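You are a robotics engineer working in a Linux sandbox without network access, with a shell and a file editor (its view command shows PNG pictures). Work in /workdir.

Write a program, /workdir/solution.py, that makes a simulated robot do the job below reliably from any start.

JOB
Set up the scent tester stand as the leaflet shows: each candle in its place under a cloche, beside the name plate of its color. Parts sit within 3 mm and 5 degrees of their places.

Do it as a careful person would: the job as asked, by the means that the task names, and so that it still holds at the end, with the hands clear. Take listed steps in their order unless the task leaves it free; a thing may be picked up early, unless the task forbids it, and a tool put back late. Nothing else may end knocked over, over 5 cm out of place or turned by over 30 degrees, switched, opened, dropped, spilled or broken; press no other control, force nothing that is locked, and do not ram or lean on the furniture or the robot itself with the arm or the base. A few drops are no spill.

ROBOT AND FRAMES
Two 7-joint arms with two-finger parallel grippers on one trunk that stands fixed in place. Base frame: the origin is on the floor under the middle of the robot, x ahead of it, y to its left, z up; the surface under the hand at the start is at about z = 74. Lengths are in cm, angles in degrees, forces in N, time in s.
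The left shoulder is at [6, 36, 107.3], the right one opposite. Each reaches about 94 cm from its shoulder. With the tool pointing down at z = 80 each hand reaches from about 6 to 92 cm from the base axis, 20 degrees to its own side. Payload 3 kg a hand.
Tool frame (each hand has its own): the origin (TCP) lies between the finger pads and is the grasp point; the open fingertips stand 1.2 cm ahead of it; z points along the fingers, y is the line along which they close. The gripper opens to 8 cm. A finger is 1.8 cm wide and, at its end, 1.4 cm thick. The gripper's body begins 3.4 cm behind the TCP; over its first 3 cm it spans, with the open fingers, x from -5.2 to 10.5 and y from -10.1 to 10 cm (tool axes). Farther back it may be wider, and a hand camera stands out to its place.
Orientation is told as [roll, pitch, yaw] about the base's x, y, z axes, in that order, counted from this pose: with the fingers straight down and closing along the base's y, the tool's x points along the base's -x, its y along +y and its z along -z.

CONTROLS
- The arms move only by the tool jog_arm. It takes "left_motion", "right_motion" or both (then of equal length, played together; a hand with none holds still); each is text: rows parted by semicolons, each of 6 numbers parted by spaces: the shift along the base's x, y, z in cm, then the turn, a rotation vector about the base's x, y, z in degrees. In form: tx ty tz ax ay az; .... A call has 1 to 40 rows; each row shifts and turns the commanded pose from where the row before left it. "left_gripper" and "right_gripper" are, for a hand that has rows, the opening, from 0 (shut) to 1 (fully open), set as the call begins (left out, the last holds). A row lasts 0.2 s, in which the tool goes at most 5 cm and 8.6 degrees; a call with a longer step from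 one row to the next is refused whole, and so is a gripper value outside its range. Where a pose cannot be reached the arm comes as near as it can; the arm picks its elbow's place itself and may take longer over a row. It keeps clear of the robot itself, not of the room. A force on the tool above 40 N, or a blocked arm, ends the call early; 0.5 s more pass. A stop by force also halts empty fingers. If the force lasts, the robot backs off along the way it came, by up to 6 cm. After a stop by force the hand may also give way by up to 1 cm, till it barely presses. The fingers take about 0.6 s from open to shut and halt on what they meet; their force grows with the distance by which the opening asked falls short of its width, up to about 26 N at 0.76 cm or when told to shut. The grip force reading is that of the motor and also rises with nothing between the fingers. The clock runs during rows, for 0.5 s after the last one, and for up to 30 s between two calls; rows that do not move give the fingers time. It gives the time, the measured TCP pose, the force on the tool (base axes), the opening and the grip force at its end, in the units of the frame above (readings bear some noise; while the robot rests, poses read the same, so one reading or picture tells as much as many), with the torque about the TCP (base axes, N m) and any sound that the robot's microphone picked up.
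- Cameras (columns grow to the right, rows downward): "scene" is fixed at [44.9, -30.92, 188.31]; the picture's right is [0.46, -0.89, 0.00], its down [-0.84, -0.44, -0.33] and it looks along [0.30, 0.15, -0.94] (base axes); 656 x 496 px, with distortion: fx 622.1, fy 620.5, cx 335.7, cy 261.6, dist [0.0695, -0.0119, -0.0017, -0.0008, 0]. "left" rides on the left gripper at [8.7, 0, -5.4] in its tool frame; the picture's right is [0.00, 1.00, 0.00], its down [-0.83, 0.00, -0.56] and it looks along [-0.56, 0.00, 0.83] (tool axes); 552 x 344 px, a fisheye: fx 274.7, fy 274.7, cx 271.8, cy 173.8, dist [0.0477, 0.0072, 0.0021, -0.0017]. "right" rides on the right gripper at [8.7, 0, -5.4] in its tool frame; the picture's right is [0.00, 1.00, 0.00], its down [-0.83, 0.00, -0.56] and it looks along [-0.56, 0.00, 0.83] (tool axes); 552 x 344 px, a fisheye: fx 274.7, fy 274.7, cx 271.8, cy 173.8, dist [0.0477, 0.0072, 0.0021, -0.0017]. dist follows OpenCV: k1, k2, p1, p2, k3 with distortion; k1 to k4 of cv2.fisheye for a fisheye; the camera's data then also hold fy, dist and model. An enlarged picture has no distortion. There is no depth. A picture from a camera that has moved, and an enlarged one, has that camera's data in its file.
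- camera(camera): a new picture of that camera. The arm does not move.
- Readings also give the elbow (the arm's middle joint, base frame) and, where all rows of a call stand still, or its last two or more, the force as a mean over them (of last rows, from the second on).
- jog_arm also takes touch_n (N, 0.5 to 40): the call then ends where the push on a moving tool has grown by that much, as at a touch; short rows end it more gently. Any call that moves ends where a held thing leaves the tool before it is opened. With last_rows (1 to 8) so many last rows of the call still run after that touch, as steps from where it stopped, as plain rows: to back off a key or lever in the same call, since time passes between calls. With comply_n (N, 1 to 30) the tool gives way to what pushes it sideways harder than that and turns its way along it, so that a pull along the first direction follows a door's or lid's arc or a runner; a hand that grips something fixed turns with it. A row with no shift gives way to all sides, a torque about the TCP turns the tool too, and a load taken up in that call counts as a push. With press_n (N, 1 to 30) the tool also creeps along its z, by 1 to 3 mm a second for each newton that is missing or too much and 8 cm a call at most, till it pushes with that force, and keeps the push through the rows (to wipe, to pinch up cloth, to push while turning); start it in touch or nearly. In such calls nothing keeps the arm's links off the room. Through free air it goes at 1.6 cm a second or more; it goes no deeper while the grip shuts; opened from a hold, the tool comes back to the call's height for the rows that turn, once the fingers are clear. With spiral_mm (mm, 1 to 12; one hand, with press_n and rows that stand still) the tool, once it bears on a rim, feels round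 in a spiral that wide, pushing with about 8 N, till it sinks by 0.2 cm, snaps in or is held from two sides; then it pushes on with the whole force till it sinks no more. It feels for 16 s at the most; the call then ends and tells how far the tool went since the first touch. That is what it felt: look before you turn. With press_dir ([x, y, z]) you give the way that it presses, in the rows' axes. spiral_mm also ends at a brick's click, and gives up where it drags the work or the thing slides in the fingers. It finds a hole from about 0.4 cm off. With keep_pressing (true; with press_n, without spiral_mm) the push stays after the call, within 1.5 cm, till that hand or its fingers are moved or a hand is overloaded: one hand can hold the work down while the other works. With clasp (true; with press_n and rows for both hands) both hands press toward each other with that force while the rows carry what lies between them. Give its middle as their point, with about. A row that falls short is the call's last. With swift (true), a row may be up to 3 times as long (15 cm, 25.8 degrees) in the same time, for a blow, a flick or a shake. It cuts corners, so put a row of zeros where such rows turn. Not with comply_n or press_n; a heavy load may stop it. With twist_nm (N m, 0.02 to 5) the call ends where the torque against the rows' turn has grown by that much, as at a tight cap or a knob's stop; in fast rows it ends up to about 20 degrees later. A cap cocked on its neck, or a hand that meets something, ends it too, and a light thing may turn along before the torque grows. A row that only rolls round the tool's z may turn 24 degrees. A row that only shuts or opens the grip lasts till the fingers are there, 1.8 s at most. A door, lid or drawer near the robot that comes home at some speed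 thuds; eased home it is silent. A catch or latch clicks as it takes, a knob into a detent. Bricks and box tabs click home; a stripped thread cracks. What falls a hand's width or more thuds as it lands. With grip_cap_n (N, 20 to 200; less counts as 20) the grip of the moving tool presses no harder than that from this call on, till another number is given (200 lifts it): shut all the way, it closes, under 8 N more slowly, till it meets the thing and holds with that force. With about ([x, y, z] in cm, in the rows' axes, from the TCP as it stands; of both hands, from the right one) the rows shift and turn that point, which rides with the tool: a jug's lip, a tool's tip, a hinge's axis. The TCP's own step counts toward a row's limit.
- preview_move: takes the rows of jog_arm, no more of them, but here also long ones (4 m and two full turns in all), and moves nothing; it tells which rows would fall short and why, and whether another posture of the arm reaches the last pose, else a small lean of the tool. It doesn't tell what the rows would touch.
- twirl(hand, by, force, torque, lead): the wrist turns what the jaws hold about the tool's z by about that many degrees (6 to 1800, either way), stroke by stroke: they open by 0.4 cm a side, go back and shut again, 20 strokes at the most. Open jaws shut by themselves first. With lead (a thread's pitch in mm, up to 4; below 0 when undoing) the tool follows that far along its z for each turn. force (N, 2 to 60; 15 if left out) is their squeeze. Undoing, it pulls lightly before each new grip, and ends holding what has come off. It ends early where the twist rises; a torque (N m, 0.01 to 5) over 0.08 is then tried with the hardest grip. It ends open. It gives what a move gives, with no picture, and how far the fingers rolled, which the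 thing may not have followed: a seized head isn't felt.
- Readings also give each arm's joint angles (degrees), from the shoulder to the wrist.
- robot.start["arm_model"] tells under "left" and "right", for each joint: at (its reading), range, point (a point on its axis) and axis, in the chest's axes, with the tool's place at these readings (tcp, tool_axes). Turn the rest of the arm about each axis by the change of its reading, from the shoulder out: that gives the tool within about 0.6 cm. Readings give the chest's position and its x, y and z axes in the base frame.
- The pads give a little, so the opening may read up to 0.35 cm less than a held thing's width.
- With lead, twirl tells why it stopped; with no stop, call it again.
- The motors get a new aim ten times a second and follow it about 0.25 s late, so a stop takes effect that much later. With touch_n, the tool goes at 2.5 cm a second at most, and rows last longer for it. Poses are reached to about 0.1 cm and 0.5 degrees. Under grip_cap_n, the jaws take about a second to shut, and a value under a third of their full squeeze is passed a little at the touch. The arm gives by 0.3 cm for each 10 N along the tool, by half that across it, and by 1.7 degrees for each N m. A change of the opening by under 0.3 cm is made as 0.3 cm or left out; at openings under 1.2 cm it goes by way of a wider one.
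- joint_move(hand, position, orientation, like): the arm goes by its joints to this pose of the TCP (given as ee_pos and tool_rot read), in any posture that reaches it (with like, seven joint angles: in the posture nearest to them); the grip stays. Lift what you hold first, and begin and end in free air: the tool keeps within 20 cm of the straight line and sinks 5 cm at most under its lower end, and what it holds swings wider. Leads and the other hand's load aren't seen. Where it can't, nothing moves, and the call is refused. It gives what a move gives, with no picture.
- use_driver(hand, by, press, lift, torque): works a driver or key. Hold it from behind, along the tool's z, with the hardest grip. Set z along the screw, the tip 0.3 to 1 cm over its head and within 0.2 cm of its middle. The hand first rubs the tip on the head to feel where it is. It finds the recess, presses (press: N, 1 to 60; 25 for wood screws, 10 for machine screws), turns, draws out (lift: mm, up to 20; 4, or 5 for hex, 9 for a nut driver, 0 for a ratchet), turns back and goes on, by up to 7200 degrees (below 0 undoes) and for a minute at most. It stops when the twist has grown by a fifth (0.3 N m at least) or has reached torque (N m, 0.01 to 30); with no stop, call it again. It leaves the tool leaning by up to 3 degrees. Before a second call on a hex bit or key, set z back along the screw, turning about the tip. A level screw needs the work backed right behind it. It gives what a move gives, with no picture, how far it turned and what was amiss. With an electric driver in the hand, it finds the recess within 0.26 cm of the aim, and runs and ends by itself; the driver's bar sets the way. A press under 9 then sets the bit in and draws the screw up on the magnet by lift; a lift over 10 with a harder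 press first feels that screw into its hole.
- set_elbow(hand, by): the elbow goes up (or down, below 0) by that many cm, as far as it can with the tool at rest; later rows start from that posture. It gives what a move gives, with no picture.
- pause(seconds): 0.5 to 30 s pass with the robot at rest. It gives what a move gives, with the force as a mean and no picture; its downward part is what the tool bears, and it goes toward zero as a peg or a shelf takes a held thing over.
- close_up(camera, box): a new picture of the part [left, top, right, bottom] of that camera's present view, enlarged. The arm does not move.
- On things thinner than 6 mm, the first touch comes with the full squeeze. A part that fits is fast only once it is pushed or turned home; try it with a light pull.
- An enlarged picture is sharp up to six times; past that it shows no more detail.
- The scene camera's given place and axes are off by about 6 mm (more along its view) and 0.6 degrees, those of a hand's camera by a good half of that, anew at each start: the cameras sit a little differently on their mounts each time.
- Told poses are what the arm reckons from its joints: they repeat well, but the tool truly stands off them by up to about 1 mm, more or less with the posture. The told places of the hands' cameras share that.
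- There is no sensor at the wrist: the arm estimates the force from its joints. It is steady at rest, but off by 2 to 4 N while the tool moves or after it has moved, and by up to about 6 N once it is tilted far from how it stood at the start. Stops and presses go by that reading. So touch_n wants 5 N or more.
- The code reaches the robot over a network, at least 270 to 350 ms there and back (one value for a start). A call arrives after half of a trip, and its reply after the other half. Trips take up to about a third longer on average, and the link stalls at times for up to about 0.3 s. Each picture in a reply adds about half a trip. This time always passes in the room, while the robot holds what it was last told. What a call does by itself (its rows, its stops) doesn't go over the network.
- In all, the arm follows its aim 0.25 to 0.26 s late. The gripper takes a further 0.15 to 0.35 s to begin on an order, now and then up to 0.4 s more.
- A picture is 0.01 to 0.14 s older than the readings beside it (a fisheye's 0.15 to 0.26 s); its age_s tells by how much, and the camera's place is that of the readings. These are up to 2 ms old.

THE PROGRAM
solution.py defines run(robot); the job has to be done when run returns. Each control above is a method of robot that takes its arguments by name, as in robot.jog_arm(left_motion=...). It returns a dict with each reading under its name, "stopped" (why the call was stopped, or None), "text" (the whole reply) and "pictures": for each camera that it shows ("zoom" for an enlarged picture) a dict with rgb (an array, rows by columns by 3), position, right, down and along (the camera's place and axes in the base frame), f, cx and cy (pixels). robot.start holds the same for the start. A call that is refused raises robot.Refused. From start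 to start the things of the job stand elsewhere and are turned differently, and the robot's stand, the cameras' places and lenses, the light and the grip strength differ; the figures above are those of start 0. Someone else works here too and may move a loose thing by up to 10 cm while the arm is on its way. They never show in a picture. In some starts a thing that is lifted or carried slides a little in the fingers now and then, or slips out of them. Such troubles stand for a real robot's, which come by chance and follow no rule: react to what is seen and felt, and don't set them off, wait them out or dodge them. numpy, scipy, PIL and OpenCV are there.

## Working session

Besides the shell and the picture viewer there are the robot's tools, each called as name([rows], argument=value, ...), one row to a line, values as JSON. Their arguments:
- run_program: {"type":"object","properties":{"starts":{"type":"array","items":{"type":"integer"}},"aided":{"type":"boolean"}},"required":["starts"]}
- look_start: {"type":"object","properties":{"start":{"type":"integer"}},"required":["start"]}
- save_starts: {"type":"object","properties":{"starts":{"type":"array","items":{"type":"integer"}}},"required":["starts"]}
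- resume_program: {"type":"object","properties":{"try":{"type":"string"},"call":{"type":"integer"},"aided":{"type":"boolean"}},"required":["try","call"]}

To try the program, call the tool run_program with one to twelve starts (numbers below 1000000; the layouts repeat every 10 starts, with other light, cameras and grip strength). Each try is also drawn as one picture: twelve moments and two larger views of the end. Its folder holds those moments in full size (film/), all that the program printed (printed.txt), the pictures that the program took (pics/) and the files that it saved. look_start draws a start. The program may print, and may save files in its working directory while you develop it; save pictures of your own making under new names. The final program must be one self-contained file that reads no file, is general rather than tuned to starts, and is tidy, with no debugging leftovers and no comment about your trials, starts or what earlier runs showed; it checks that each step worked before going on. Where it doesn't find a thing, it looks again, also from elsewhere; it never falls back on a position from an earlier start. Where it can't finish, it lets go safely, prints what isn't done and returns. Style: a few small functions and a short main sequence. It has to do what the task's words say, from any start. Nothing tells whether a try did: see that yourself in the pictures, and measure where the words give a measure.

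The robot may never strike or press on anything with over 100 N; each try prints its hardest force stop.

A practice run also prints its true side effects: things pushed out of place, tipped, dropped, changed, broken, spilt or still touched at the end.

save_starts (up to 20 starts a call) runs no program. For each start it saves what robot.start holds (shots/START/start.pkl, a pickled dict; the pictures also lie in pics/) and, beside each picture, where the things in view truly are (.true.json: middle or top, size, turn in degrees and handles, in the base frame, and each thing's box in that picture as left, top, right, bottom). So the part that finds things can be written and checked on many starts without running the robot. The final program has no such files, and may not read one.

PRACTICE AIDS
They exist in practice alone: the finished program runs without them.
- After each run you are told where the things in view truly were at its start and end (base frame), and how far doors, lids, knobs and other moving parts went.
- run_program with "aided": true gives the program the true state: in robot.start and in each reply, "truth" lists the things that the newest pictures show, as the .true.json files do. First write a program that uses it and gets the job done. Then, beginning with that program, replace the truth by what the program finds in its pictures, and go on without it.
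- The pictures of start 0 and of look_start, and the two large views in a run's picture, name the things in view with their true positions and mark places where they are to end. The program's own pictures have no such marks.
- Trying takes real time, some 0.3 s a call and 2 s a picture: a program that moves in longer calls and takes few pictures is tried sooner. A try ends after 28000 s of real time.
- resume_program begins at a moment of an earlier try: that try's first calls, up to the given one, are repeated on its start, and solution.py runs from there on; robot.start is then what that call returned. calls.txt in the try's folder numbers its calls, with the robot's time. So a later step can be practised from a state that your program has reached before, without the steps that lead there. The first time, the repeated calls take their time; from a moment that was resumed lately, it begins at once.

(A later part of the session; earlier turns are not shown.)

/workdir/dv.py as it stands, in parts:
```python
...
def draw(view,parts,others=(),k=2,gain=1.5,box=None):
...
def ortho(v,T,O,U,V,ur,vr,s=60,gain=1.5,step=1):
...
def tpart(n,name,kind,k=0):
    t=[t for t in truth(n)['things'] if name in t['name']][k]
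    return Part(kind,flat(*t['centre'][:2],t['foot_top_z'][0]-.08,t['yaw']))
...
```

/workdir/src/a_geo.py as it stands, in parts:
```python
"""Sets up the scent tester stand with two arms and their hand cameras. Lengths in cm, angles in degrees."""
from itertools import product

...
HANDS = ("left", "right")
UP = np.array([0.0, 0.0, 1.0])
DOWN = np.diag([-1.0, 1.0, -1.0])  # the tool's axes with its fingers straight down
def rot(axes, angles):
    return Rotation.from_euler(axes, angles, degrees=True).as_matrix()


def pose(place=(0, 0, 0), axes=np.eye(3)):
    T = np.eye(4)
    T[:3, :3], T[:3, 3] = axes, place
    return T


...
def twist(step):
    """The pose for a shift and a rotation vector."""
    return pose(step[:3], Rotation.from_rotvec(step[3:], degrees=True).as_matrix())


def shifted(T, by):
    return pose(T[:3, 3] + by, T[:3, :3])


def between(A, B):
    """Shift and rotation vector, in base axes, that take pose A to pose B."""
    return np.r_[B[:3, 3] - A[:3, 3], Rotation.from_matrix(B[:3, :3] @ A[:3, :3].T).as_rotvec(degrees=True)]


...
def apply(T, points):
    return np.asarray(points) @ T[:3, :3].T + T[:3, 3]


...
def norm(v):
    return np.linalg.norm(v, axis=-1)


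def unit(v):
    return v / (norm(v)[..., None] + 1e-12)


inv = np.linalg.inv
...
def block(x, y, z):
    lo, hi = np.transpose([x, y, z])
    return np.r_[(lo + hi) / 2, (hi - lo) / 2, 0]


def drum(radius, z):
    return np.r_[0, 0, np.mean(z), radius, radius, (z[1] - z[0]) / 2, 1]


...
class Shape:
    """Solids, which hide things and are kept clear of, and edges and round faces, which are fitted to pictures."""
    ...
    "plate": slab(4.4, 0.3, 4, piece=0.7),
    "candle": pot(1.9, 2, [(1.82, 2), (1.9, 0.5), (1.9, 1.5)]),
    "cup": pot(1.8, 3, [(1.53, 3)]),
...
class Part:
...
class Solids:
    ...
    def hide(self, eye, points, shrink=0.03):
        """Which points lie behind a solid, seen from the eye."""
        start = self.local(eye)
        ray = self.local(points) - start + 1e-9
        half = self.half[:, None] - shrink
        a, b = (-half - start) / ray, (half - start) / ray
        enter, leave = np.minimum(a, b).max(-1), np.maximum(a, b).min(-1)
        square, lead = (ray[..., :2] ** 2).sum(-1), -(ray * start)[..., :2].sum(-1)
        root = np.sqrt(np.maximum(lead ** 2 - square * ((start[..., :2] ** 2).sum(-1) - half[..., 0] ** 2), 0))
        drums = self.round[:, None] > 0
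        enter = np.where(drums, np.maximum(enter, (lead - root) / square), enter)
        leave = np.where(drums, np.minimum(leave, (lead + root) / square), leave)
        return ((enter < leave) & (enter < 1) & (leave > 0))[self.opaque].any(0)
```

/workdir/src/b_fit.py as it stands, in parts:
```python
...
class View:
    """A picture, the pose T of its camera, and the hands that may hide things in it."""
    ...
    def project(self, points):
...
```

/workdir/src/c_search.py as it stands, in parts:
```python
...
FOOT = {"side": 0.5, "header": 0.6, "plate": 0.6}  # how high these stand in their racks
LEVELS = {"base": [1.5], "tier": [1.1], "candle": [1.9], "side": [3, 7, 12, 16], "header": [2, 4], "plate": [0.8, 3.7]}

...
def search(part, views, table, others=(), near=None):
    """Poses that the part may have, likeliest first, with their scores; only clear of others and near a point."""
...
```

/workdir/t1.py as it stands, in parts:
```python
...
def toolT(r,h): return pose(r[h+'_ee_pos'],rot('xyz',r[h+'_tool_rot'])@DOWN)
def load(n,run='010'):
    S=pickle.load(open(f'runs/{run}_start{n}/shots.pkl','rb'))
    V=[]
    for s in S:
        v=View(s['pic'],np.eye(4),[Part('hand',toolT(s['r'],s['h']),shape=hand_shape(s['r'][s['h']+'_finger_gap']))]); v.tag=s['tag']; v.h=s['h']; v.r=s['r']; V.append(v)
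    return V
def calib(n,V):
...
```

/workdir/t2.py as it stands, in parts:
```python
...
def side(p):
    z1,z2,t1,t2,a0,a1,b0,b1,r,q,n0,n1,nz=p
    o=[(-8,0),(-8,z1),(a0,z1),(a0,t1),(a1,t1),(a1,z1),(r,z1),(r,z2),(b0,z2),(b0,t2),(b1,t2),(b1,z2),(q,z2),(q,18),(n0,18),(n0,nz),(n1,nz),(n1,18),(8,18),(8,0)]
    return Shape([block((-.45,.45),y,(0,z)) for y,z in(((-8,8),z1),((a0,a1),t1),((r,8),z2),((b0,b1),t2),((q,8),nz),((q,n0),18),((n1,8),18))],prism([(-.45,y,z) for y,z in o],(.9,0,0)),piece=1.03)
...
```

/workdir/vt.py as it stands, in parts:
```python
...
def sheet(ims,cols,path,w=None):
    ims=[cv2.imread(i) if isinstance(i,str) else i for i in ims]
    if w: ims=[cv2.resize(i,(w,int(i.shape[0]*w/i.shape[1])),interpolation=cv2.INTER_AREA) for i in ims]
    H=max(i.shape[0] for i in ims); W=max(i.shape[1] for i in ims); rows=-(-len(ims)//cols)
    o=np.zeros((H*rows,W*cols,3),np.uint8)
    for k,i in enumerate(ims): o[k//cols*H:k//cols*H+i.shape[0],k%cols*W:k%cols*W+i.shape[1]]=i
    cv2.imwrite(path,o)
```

View /workdir/tmp/a.png

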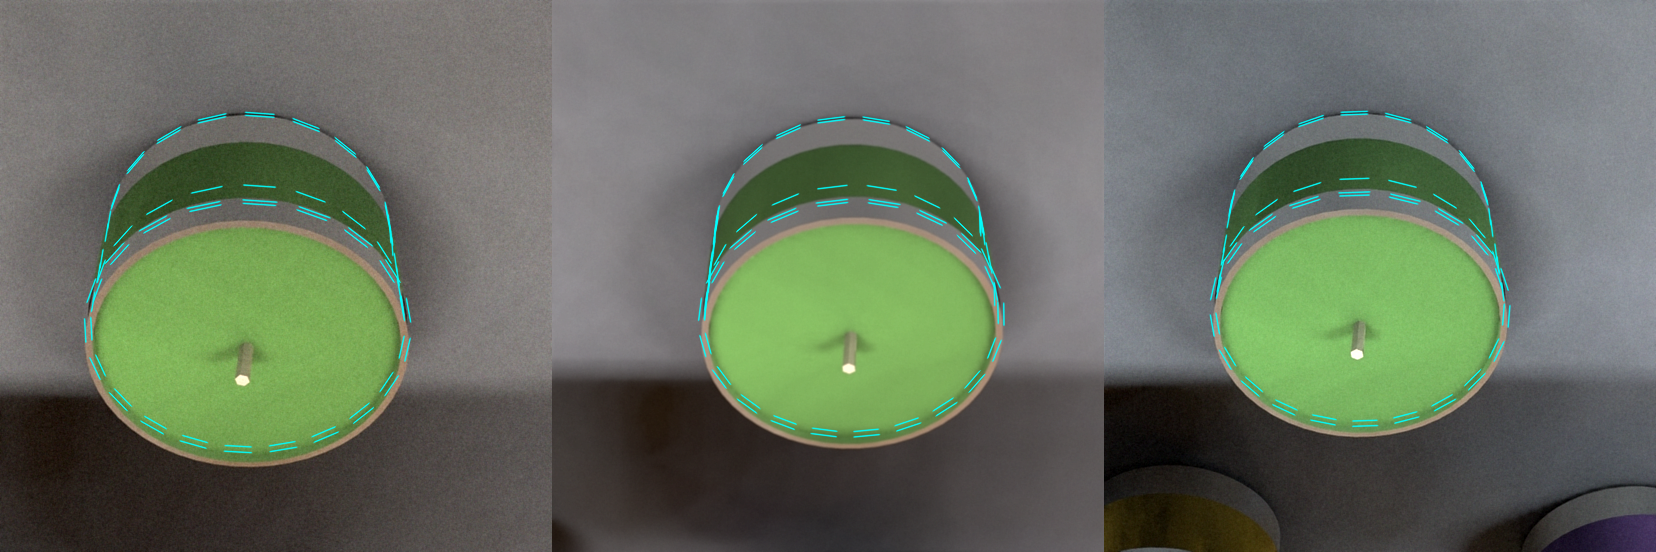

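```bash
cd /workdir; cat > t6.py <<'EOF'
from t1 import *
from scipy.optimize import least_squares
for n,rows in ((12,(113,142,197,221,227,466)),(14,(117,145,196,218,224,449)),(18,(113,139,189,210,216,436))):
    V=load(n); base=calib(n,V); v=[v for v in V if v.tag=='candlez'][0]
    p=tpart(n,'green tester','candle'); c=p.T[:3,3].copy(); c[2]=base.T[2,3]+.05
    def f(q):
        dx,z1,z2,h,r=q
        P=c+np.array([(dx-1.9,0,0),(dx-1.9,0,z1),(dx-1.9,0,z2),(dx-1.9,0,h),(dx-r,0,h),(dx+1.9,0,h)])
        return v.project(P)[:,1]-rows
    r=least_squares(f,[0,.5,1.5,2,1.8]); print('   >>',r.x,r.fun)
EOF
python t6.py | grep '>>'
```

```text
   >> [0.098 0.723 1.925 2.417 1.838] [-0.436 -0.    -0.     1.067  0.    -1.016]
   >> [0.104 0.744 1.934 2.434 1.841] [-0.637  0.     0.     1.646  0.    -1.571]
   >> [0.214 0.698 1.896 2.369 1.827] [-0.283 -0.     0.     0.741  0.    -0.705]
```

```bash
cd /workdir; sed -i 's/"candle": pot(1.9, 2, \[(1.82, 2), (1.9, 0.5), (1.9, 1.5)\])/"candle": pot(1.9, 2.4, [(1.83, 2.4), (1.9, 0.72), (1.9, 1.92)])/' src/a_geo.py; sed -i 's/"candle": \[1.9\]/"candle": [2.3]/' src/c_search.py
cat > src/d_arm.py <<'EOF'


# ---------------------------------------------------------------- the arms

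SHOULDER = {"left": np.array([6, 36, 107.3]), "right": np.array([6, -36, 107.3])}
UPPER_ARM, FOREARM, SPAN = 32.66, 39.28, 71.3
CAMERA = np.array([8.7, 0, -5.4])  # in the tool's axes
GAZE = np.array([-0.42, 0, 0.907])  # the middle of the camera's view that the fingers leave free


def aimed(place, yaw=0.0, pitch=0.0):
    """A tool pose that points down, or by the pitch away from its camera's side."""
    return pose(place, rot("yz", (-pitch, yaw)) @ DOWN)


def bearing(T):
    """A tool pose as place, lean and yaw, in which it can be blended with another without winding up the wrist."""
    x, y, z, w = Rotation.from_matrix(T[:3, :3] @ DOWN).as_quat(canonical=True)
    yaw = 2 * np.degrees(np.arctan2(z, w))
    return np.r_[T[:3, 3], Rotation.from_matrix(rot("z", -yaw) @ T[:3, :3] @ DOWN).as_rotvec(degrees=True)[:2], yaw]


def blend(A, B, shares):
    a, b = bearing(A), bearing(B)
    return [pose(c[:3], rot("z", c[5]) @ twist([0, 0, 0, *c[3:5], 0])[:3, :3] @ DOWN)
            for c in a + np.outer(shares, b - a)]


def joints(hand, T):
    """Elbow, wrist centre and the direction from it to the tool's axis, for a raised elbow."""
    z = T[:3, 2]
    forearm = unit(T[:3, 3] - 20.7 * z - SHOULDER[hand])
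    for _ in range(3):
        out = unit(forearm - (forearm @ z) * z)
        wrist = T[:3, 3] - 20.7 * z - 8.8 * out
        length, line = norm(wrist - SHOULDER[hand]), unit(wrist - SHOULDER[hand])
        along = min((length ** 2 + UPPER_ARM ** 2 - FOREARM ** 2) / (2 * length), UPPER_ARM)
        elbow = SHOULDER[hand] + along * line + np.sqrt(UPPER_ARM ** 2 - along ** 2) * unit(UP - line[2] * line)
        forearm = unit(wrist - elbow)
    return elbow, wrist, out


def wrist_turn(hand, T):
    ahead = joints(hand, T)[1] - SHOULDER[hand]
    return abs(bearing(T)[5] - np.degrees(np.arctan2(ahead[1], ahead[0])))


def reaches(hand, T, span=SPAN):
    elbow, wrist, out = joints(hand, T)
    forearm = unit(wrist - elbow)
    return (28 < norm(wrist - SHOULDER[hand]) < span and wrist[0] > 30 and forearm @ T[:3, 2] < 0.95
            and T[:3, 2] @ unit(UP - forearm[2] * forearm) < -0.15 and wrist_turn(hand, T) < 145)


def drawn_in(hand, T):
    """The pose, brought nearer to the shoulder if it is out of reach."""
    for _ in range(4):
        line = joints(hand, T)[1] - SHOULDER[hand]
        T = shifted(T, -max(norm(line) - SPAN, 0) * unit(line * [1, 1, 0]))
    return T


@lru_cache(None)
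def gripper(gap):
    """The hand's shape for an opening, and balls (x, y, z, radius) that fill it."""
    boxes = [(block((-0.9, 0.9), sorted((s * gap / 2, s * (gap / 2 + 1.4))), (-0.8, 1.2)), 0.3) for s in (-1, 1)]
    boxes += [(block((-1.1, 1.1), sorted((s * (gap / 2 + 0.3), s * (gap / 2 + 2.8))), (-3.4, -0.8)), 0.7) for s in (-1, 1)]
    boxes += [(block((-3.2, 3.2), (-10.2, 10.2), (-10, -3.4)), 1.3), (block((3.2, 10.5), (-2.2, 2.2), (-9, -3.6)), 1.3)]
    balls = [(*box[:3] + spot, r) for box, r in boxes for spot in product(
        *(np.linspace(r - half, half - r, int(np.ceil((half - r) / r * 1.2)) + 1) for half in box[3:6]))]
    balls += [(0, 0, z, 4.7) for z in (-11, -15, -19, -23)] + [(0, 6, -13, 3.6)]
    return Shape([box for box, _ in boxes] + [drum(4.7, (-27, -10))]), np.array(balls)


def arm_balls(hand, T, gap):
    """Balls that fill the hand and the arm."""
    elbow, wrist, out = joints(hand, T)
    fork, back = np.cross(T[:3, 2], out), unit(elbow - wrist)
    links = [wrist + a * back + b * fork for a in (0, 6, 12, 18) for b in (0, 7.8)] + [wrist + 4.4 * out]
    links += [*np.linspace(wrist + 22 * back, elbow, 4), *np.linspace(elbow, SHOULDER[hand], 5)]
    balls = gripper(round(gap, 1))[1]
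    return np.r_[np.c_[apply(T, balls[:, :3]), balls[:, 3]], np.c_[links, np.full(len(links), 5.4)]]


def apart(balls, others):
    return (norm(balls[:, None, :3] - others[:, :3]) - balls[:, 3:] - others[:, 3]).min()


class Arms:
    def __init__(self, robot):
        self.robot, self.readings = robot, robot.start
        self.mount = {hand: np.eye(4) for hand in HANDS}  # from a camera's told pose to its true one
        self.lens = {hand: View(robot.start["pictures"][hand], np.eye(4)) for hand in HANDS}
        self.seat = {hand: inv(self.tool(hand)) @ self.lens[hand].told for hand in HANDS}

    def tool(self, hand):
        return pose(self.readings[f"{hand}_ee_pos"], rot("xyz", self.readings[f"{hand}_tool_rot"]) @ DOWN)

    def gap(self, hand):
        return self.readings[f"{hand}_finger_gap"]

    def balls(self, hand):
        return arm_balls(hand, self.tool(hand), self.gap(hand))

    def part(self, hand, T=None):
        return Part("hand", self.tool(hand) if T is None else T, shape=gripper(round(max(self.gap(hand), 0), 1))[0])

    def follow(self, hand, poses, gap=None, **options):
        """Takes the tool through the poses, one a row. Tells whether it got to the last without a stop."""
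        if gap is not None:
            options[f"{hand}_gripper"] = float(np.clip(gap / 8, 0, 1))
        poses = [self.tool(hand), *poses]
        rows = [" ".join(f"{v:.4f}" for v in between(A, B)) for A, B in zip(poses, poses[1:])]
        for k in range(0, len(rows), 40):
            self.readings = self.robot.jog_arm(**{f"{hand}_motion": ";".join(rows[k:k + 40])}, **options)
            if self.readings["stopped"]:
                return False
        miss = between(self.tool(hand), poses[-1])
        return norm(miss[:3]) < 0.6 and norm(miss[3:]) < 3

    def glide(self, hand, *stops, pace=3.0, **options):
        """Goes straight from stop to stop, easing in and out, by at most pace cm a row."""
        poses = [self.tool(hand)]
        for stop in stops:
            way = bearing(stop) - bearing(poses[-1])
            rows = int(1.6 * max(norm(way[:3]) / pace, (norm(way[3:5]) + abs(way[5])) / min(8, 4 * pace))) + 1
            poses += blend(poses[-1], stop, np.sin(np.linspace(0, np.pi / 2, rows + 1)[1:]) ** 2)
        return self.follow(hand, poses[1:], **options)

    def set_gap(self, hand, gap, **options):
        self.follow(hand, [self.tool(hand)] * 7, gap, **options)
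        return self.gap(hand)

    def look(self, hand, at=None):
        """A picture from a hand, enlarged round some points if they are given."""
        screens = [self.part(each) for each in HANDS]
        if at is None:
            return View(self.robot.camera(camera=hand)["pictures"][hand], self.mount[hand], screens)
        lens = self.lens[hand]
        lens.T = self.tool(hand) @ self.seat[hand] @ self.mount[hand]
        pixels, size = lens.project(at), np.array(lens.image.shape[1::-1])
        low, high = np.clip(pixels.min(0) - 20, 0, size - 60), np.clip(pixels.max(0) + 20, 60, size)
        reply = self.robot.close_up(camera=hand, box=[int(v) for v in (*low, *high)])
        return View(reply["pictures"]["zoom"], self.mount[hand], screens)
EOF
sed -i 's/^from itertools import product/from functools import lru_cache\nfrom itertools import islice, product/' src/a_geo.py
cat > exp.py <<'EOF'

import pickle
def viewpose(target, yaw, pitch, d):
    T=aimed((0,0,0),yaw,pitch); return shifted(T, target - T[:3,:3]@(d*GAZE+CAMERA))
def run(robot):
    A=Arms(robot); shots=[]
    def snap(h,tag,at=None):
        v=A.look(h,at); shots.append(dict(h=h,pic=v.lens,tag=tag,r={k:x for k,x in A.readings.items() if k not in('pictures','text','truth','arm_model')})); return v
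    def go(h,T,**k):
        ok=A.glide(h,T,pace=4.5,**k); e=joints(h,T)[0]
        print(h[0],ok,reaches(h,T),np.round(between(T,A.tool(h)),2),'elbow',np.round(e-A.readings[h+'_elbow'],1),A.readings[h+'_joint angles'][4:],A.readings['stopped'] or '')
    V=[]
    for yl,yr in ((44,-14),(24,-33),(4,-52),(-15,-71)):
        for h,y in (('right',yr),('left',yl)) if yl<44 else (('left',yl),('right',yr)):
            go(h,aimed((58,y,106))); V.append(snap(h,'s'))
    T,s=next(search(Part('base'),V,74)); b=T[:3,3]
    go('left',aimed((48,42,106)))
    for h,sg in (('right',1),('left',-1)):
        for yaw,pitch,d in ((-25,-15,30),(80,-10,31),(30,18,33),(25,-25,28)):
            go(h,drawn_in(h,viewpose(b,yaw*sg,pitch,d))); snap(h,'c')
        go(h,aimed((48,-15-sg*50,106)))
    if robot.start['truth'][0]['yaw'] in (174,-85):
        go('left',aimed((62,5,100)),gap=4)
        c=np.array([62,5,102.])
        for yaw in (0,90,180):
            go('left',aimed((62,5,100),-yaw+45))
            go('right',viewpose(c,45,50,30)); snap('right','hand'); snap('right','handz',np.array([[62,5,97.5],[62,5,105],[58,9,100],[66,1,100]]))
    pickle.dump(shots,open('shots.pkl','wb'))
EOF
cat src/*.py exp.py > solution.py; python - <<'EOF'
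from dv import *
exec(open('exp.py').read())
print(len(gripper(4.0)[1]))
for b in ([75,-9,74],[70,-19,74]):
  for h,sg in (('right',1),('left',-1)):
    for yaw,pitch,d in ((-25,-15,30),(80,-10,31),(30,18,33),(25,-25,28)):
        T=drawn_in(h,viewpose(np.array(b),yaw*sg,pitch,d)); print(h,bearing(T),reaches(h,T,71.4),(arm_balls(h,T,8)@[0,0,1,-1]).min())
T=viewpose(np.array([62,5,102.]),45,50,30); print(bearing(T),reaches('right',T),joints('right',T))
for yaw in (0,90,180): print(reaches('left',aimed((62,5,100),-yaw+45)),apart(arm_balls('right',T,8),arm_balls('left',aimed((62,5,100),-yaw+45),4)))
print(arm_balls('right',aimed((60,-36,100)),4)[-18:-9])
EOF
```

```text
239
right [ 76.618  -9.82   96.076  -0.     15.    -25.   ] True 94.75161187654274
right [74.946 -9.305 97.122  0.    10.    80.   ] True 95.83152196838832
right [ 64.185 -15.244  95.736  -0.    -18.     30.   ] True 94.39447864897109
right [ 71.12  -10.254  93.416  -0.     25.     25.   ] True 92.046494425134
left [70.441 -4.781 96.076  0.    15.    25.   ] True 94.75161187654274
left [ 70.422  -5.535  97.122  -0.     10.    -80.   ] True 95.83152196838832
left [ 64.185  -2.756  95.736   0.    -18.    -30.   ] True 94.39447864897109
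left [ 64.918  -1.975  93.416   0.     25.    -25.   ] True 92.046494425134
right [ 71.702 -19.794  96.076  -0.     15.    -25.   ] True 94.75161187654274
right [ 69.946 -19.305  97.122   0.     10.     80.   ] True 95.83152196838832
right [ 59.185 -25.244  95.736  -0.    -18.     30.   ] True 94.39447864897109
right [ 73.537 -17.09   93.416  -0.     25.     25.   ] True 92.046494425134
left [ 65.019 -13.345  96.076   0.     15.     25.   ] True 94.75161187654274
left [ 64.131 -13.418  97.122  -0.     10.    -80.   ] True 95.83152196838832
left [ 59.185 -12.756  95.736   0.    -18.    -30.   ] True 94.39447864897109
left [ 59.776  -9.338  93.416   0.     25.    -25.   ] True 92.046494425134
[ 48.413  -8.587 113.032  -0.    -50.     45.   ] False (array([  1.808, -38.418, 139.599]), array([ 31.299, -21.406, 120.01 ]), array([0.671, 0.183, 0.719]))
True 5.045010408638564
True 5.045010408638564
True 5.045010408638564
[[ 51.2   -36.    120.7     5.4  ]
 [ 51.2   -43.8   120.7     5.4  ]
 [ 45.84  -36.    123.397   5.4  ]
 [ 45.84  -43.8   123.397   5.4  ]
 [ 40.48  -36.    126.094   5.4  ]
 [ 40.48  -43.8   126.094   5.4  ]
 [ 35.121 -36.    128.791   5.4  ]
 [ 35.121 -43.8   128.791   5.4  ]
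 [ 55.6   -36.    120.7     5.4  ]]
```

```bash
cd /workdir; python - <<'EOF'
s=open('exp.py').read()
a=s.index("    if robot.start['truth']"); b=s.index("    pickle.dump")
s=s[:a]+'''    if abs(b[0]-70.2)<.5 and abs(b[1]+17.6)<.5:
        c=np.array([66,8,104.])
        go('left',aimed((66,8,100)),gap=4)
        go('right',viewpose(c,90,55,28))
        for yaw in (0,-90,90,45):
            go('left',aimed((66,8,100),yaw))
            snap('right','hand'); snap('right','handz',np.array([[66,8,98],[66,8,106],[61,8,100],[71,8,100]]))
'''+s[b:]
s=s.replace("(25,-25,28)","(25,-25,31)")
open('exp.py','w').write(s)
EOF
cat src/*.py exp.py > solution.py; python - <<'EOF'
from dv import *
exec(open('exp.py').read())
T=viewpose(np.array([66,8,104.]),90,55,28); print(bearing(T),reaches('right',T),joints('right',T))
for yaw in (0,90,-90,45): print(reaches('left',aimed((66,8,100),yaw)),apart(arm_balls('right',T,8),arm_balls('left',aimed((66,8,100),yaw),4)))
EOF
```

```text
[ 66.    -10.135 112.963   0.    -55.     90.   ] True (array([ 20.166, -33.382, 136.611]), array([ 57.255, -26.527, 125.642]), array([ 0.994, -0.064, -0.092]))
True 7.897356873200084
True 8.4336172686344
True 11.218286462153712
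True 8.727535287032351
```

run_program(starts=[28])

```text
start 28: the program crashed; ended at 23 s after 16 calls; force stops 0; side effects: none; picture: runs/011_start28/film.png
truly, at the start (base frame, cm): walnut stand base middle [70.3, -17.6, 74.8], turned 174.0 degrees; stepped side middle [75.4, -54.3, 83.5], turned -90.0 degrees; stepped side middle [75.4, -60.7, 83.5], turned -90.0 degrees; tester tier middle [74.7, 16.3, 74.6], turned 1.0 degrees; tester tier middle [83.4, 29.9, 74.6], turned -171.0 degrees; header board middle [90.9, -19.0, 76.9], turned -90.0 degrees; purple tester candle middle [73.0, 8.3, 75.2], turned -179.0 degrees; glass cloche middle [62.3, -39.9, 77.2], turned 6.0 degrees; purple name plate middle [79.3, 0.5, 76.6], turned -90.0 degrees; green tester candle middle [65.5, 3.2, 75.2], turned -115.0 degrees; glass cloche middle [61.4, -55.8, 77.2], turned 116.0 degrees; green name plate middle [84.5, 0.5, 76.6], turned -90.0 degrees; yellow tester candle middle [72.3, -0.2, 75.2], turned -95.0 degrees; glass cloche middle [81.5, -37.2, 77.2], turned -87.0 degrees; yellow name plate middle [79.3, 7.1, 76.6], turned -90.0 degrees; pink tester candle middle [59.0, 1.0, 75.2], turned -104.0 degrees
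truly, at the end (base frame, cm): walnut stand base middle [70.3, -17.6, 74.8], turned 174.0 degrees; stepped side middle [75.4, -54.3, 83.5], turned -90.0 degrees; stepped side middle [75.4, -60.7, 83.5], turned -90.0 degrees; tester tier middle [74.7, 16.3, 74.6], turned 1.0 degrees; tester tier middle [83.4, 29.9, 74.6], turned -171.0 degrees; header board middle [90.9, -19.0, 76.9], turned -90.0 degrees; purple tester candle middle [73.0, 8.3, 75.2], turned -179.0 degrees; glass cloche middle [62.3, -39.9, 77.2], turned 6.0 degrees; purple name plate middle [79.3, 0.5, 76.6], turned -90.0 degrees; green tester candle middle [65.5, 3.2, 75.2], turned -115.0 degrees; glass cloche middle [61.4, -55.8, 77.2], turned 116.0 degrees; green name plate middle [84.5, 0.5, 76.6], turned -90.0 degrees; yellow tester candle middle [72.3, -0.2, 75.2], turned -95.0 degrees; glass cloche middle [81.5, -37.2, 77.2], turned -87.0 degrees; yellow name plate middle [79.3, 7.1, 76.6], turned -90.0 degrees; pink tester candle middle [59.0, 1.0, 75.2], turned -104.0 degrees
l True True [-0.01 -0.01 -0.03 -0.1  -0.1  -0.  ] elbow [ 0.  -0.2 -0. ] [-0.3, 59.1, -8.5] 
r True True [-0.02  0.01 -0.02 -0.1   0.    0.  ] elbow [-0.2  0.4  0. ] [-1.0, 60.6, 23.6] 
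r True True [-0.04 -0.02  0.04 -0.1  -0.1   0.1 ] elbow [ 0.1 -0.  -0. ] [0.1, 59.0, 3.2] 
l True True [-0.03 -0.03 -0.01  0.    0.    0.  ] elbow [0.  0.1 0. ] [0.2, 59.4, 12.9] 
r True True [-0.07 -0.08 -0.02  0.1   0.1   0.1 ] elbow [ 0. -0. -0.] [0.1, 59.9, -17.4] 
l True True [-0.07 -0.04 -0.03  0.    0.    0.  ] elbow [-0.7 -1.1 -0. ] [-3.2, 63.2, 33.8] 
r True True [0.09 0.   0.04 0.1  0.1  0.2 ] elbow [-1.1 -1.5  0.1] [4.6, 64.6, -37.0] 
l True True [-0.04  0.03 -0.08  0.1   0.    0.  ] elbow [-1.8 -1.8  0.3] [-9.9, 75.7, 49.3] 
  return _methods._mean(a, axis=axis, dtype=dtype,
  ret = um.true_divide(
Traceback (most recent call last):
  File "solution.py", line 564, in run
    T,s=next(search(Part('base'),V,74)); b=T[:3,3]
        ~~~~^^^^^^^^^^^^^^^^^^^^^^^^^^^
StopIteration
```

```bash
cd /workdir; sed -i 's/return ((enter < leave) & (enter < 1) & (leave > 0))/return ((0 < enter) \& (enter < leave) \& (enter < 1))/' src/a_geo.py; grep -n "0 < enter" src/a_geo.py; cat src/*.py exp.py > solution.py
```

```text
205:        return ((0 < enter) & (enter < leave) & (enter < 1))[self.opaque].any(0)
```

run_program(starts=[28])

```text
start 28: the program ran to its end; ended at 105 s after 49 calls; force stops 0; side effects: none; picture: runs/012_start28/film.png
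truly, at the start (base frame, cm): walnut stand base middle [70.3, -17.6, 74.8], turned 174.0 degrees; stepped side middle [75.4, -54.3, 83.5], turned -90.0 degrees; stepped side middle [75.4, -60.7, 83.5], turned -90.0 degrees; tester tier middle [74.7, 16.3, 74.6], turned 1.0 degrees; tester tier middle [83.4, 29.9, 74.6], turned -171.0 degrees; header board middle [90.9, -19.0, 76.9], turned -90.0 degrees; purple tester candle middle [73.0, 8.3, 75.2], turned -179.0 degrees; glass cloche middle [62.3, -39.9, 77.2], turned 6.0 degrees; purple name plate middle [79.3, 0.5, 76.6], turned -90.0 degrees; green tester candle middle [65.5, 3.2, 75.2], turned -115.0 degrees; glass cloche middle [61.4, -55.8, 77.2], turned 116.0 degrees; green name plate middle [84.5, 0.5, 76.6], turned -90.0 degrees; yellow tester candle middle [72.3, -0.2, 75.2], turned -95.0 degrees; glass cloche middle [81.5, -37.2, 77.2], turned -87.0 degrees; yellow name plate middle [79.3, 7.1, 76.6], turned -90.0 degrees; pink tester candle middle [59.0, 1.0, 75.2], turned -104.0 degrees
truly, at the end (base frame, cm): walnut stand base middle [70.3, -17.6, 74.8], turned 174.0 degrees; stepped side middle [75.4, -54.3, 83.5], turned -90.0 degrees; stepped side middle [75.4, -60.7, 83.5], turned -90.0 degrees; tester tier middle [74.7, 16.3, 74.6], turned 1.0 degrees; tester tier middle [83.4, 29.9, 74.6], turned -171.0 degrees; header board middle [90.9, -19.0, 76.9], turned -90.0 degrees; purple tester candle middle [73.0, 8.3, 75.2], turned -179.0 degrees; glass cloche middle [62.3, -39.9, 77.2], turned 6.0 degrees; purple name plate middle [79.3, 0.5, 76.6], turned -90.0 degrees; green tester candle middle [65.5, 3.2, 75.2], turned -115.0 degrees; glass cloche middle [61.4, -55.8, 77.2], turned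 116.0 degrees; green name plate middle [84.5, 0.5, 76.6], turned -90.0 degrees; yellow tester candle middle [72.3, -0.2, 75.2], turned -95.0 degrees; glass cloche middle [81.5, -37.2, 77.2], turned -87.0 degrees; yellow name plate middle [79.3, 7.1, 76.6], turned -90.0 degrees; pink tester candle middle [59.0, 1.0, 75.2], turned -104.0 degrees
l True True [-0.01 -0.01 -0.03 -0.1  -0.1  -0.  ] elbow [ 0.  -0.2 -0. ] [-0.3, 59.1, -8.5] 
r True True [-0.02  0.01 -0.02 -0.1   0.    0.  ] elbow [-0.2  0.4  0. ] [-1.0, 60.6, 23.6] 
r True True [-0.04 -0.02  0.04 -0.1  -0.1   0.1 ] elbow [ 0.1 -0.  -0. ] [0.1, 59.0, 3.2] 
l True True [-0.03 -0.03 -0.01  0.    0.    0.  ] elbow [0.  0.1 0. ] [0.2, 59.4, 12.9] 
r True True [-0.07 -0.08 -0.02  0.1   0.1   0.1 ] elbow [ 0. -0. -0.] [0.1, 59.9, -17.4] 
l True True [-0.07 -0.04 -0.03  0.    0.    0.  ] elbow [-0.7 -1.1 -0. ] [-3.2, 63.2, 33.8] 
r True True [0.09 0.   0.04 0.1  0.1  0.2 ] elbow [-1.1 -1.5  0.1] [4.6, 64.6, -37.0] 
l True True [-0.04  0.03 -0.08  0.1   0.    0.  ] elbow [-1.8 -1.8  0.3] [-9.9, 75.7, 49.3] 
l True True [ 0.04 -0.02  0.07  0.    0.    0.  ] elbow [ 0.2 -1.8  0.1] [-3.4, 58.6, -5.3] 
r True True [-0.08  0.07 -0.07 -0.05  0.13 -0.07] elbow [-0.  -0.1  0. ] [9.1, 76.0, 34.4] 
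r True True [ 0.06 -0.02  0.06  0.15  0.27 -0.25] elbow [-0.8  2.2  0.2] [-16.0, 65.3, -53.8] 
r True True [-0.09 -0.01  0.01 -0.23  0.21  0.07] elbow [-0.1  0.3  0. ] [12.2, 21.4, -28.3] 
r True False [ 0.07 -0.09 -0.01  0.38 -0.38  0.02] elbow [-0.   0.8 -0.5] [-8.6, 104.1, -5.8] 
r True True [-0.04  0.08  0.04 -0.4   0.3   0.1 ] elbow [ 0.5  0.6 -0. ] [-2.3, 58.9, -32.9] 
l True False [-0.05 -0.   -0.11  0.08 -0.18 -0.2 ] elbow [-0.5 -0.7  0. ] [3.2, 85.6, 61.8] 
l False False [ 0.59  0.28 -1.    2.55  4.21 92.39] elbow [-2.9 -1.8  4.7] [0.3, 94.5, 50.8] 
l True True [-0.01 -0.04  0.    0.1  -0.4  -0.11] elbow [-1.9 -2.1  0.1] [-17.8, 33.3, 24.1] 
l True False [ 0.    0.02  0.01 -0.33  0.15 -0.03] elbow [-0.8 -1.1  0. ] [-5.3, 104.4, 16.6] 
l True True [ 0.03 -0.02 -0.05 -0.1   0.3   0.2 ] elbow [-0.2 -0.1  0. ] [-0.1, 58.7, 1.7] 
l True True [-0.03 -0.05 -0.04  0.1  -0.1  -0.1 ] elbow [-0.8 -1.6  0. ] [-5.5, 59.6, 28.4] 
r True True [ 0.01  0.05 -0.01  0.2   0.23  0.23] elbow [-0.1 -0.8  0.1] [62.3, 67.7, -107.0] 
l True True [ 0.01  0.   -0.01  0.1  -0.1  -0.1 ] elbow [-0.8 -1.7  0. ] [-5.5, 59.6, 28.3] 
l True True [ 0.01 -0.02  0.07  0.2  -0.1   0.1 ] elbow [-1.8 -3.6  0.3] [-11.8, 60.5, -57.7] 
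l True True [ 0.02 -0.02  0.02  0.2   0.1   0.2 ] elbow [0.1 0.3 0. ] [0.8, 59.9, 114.7] 
l True True [ 0.05  0.03  0.04 -0.21  0.07 -0.1 ] elbow [-0.3 -0.6  0. ] [-1.7, 59.7, 71.0]
```

```bash
cd /workdir; sed -n 28,36p runs/012_start28/calls.txt | cut -c1-260; python - <<'EOF'
from t1 import *
S=pickle.load(open('runs/012_start28/shots.pkl','rb'))
V=[]
for s in S:
    v=View(s['pic'],np.eye(4),[Part('hand',toolT(s['r'],h),shape=gripper(round(s['r'][h+'_finger_gap'],1))[0]) for h in HANDS]); v.tag=s['tag']; v.h=s['h']; v.r=s['r']; V.append(v)
calib(8,V)
H=[v for v in V if v.tag=='hand']; Z=[v for v in V if v.tag=='handz']
ims=[]
for v,(U,O) in zip(H[:3],(((1,0,0),(0,0,0)),((0,1,0),(0,0,0)),((0,1,0),(0,0,0)))):
    ims.append(ortho(v,toolT(v.r,'left'),O,U,(0,0,-1),(-13,13),(-3,16),30,1.5,2))
for v,(U,O) in zip(Z[:3],(((1,0,0),(0,-3.4,0)),((0,1,0),(0.9,0,0)),((0,1,0),(-.9,0,0)))):
    ims.append(ortho(v,toolT(v.r,'left'),O,U,(0,0,-1),(-6.5,6.5),(-2,7.5),60,2))
vt.sheet([ims[i] for i in (0,3,1,4,2,5)],2,'tmp/a.png'); vt.sheet([draw(v,[],k=1,gain=2) for v in H+Z],4,'tmp/b.png',500)
EOF
```

```text
28 58.9 s camera
29 61.0 s jog_arm
30 61.4 s camera
31 65.5 s jog_arm
32 65.8 s camera
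33 68.8 s jog_arm
34 69.2 s camera
35 73.6 s jog_arm
36 76.8 s jog_arm
8 [70.2, -17.6, 74.8] 174.0 [ 70.324 -17.55   73.847  -0.007   0.004 173.81 ] 0.5744350063584439 0.2915489673614502
   left [ 0.006 -0.004 -0.126 -0.017  0.571  0.04 ]
   right [ 0.022  0.163  0.526 -0.373  0.361 -0.182]
```

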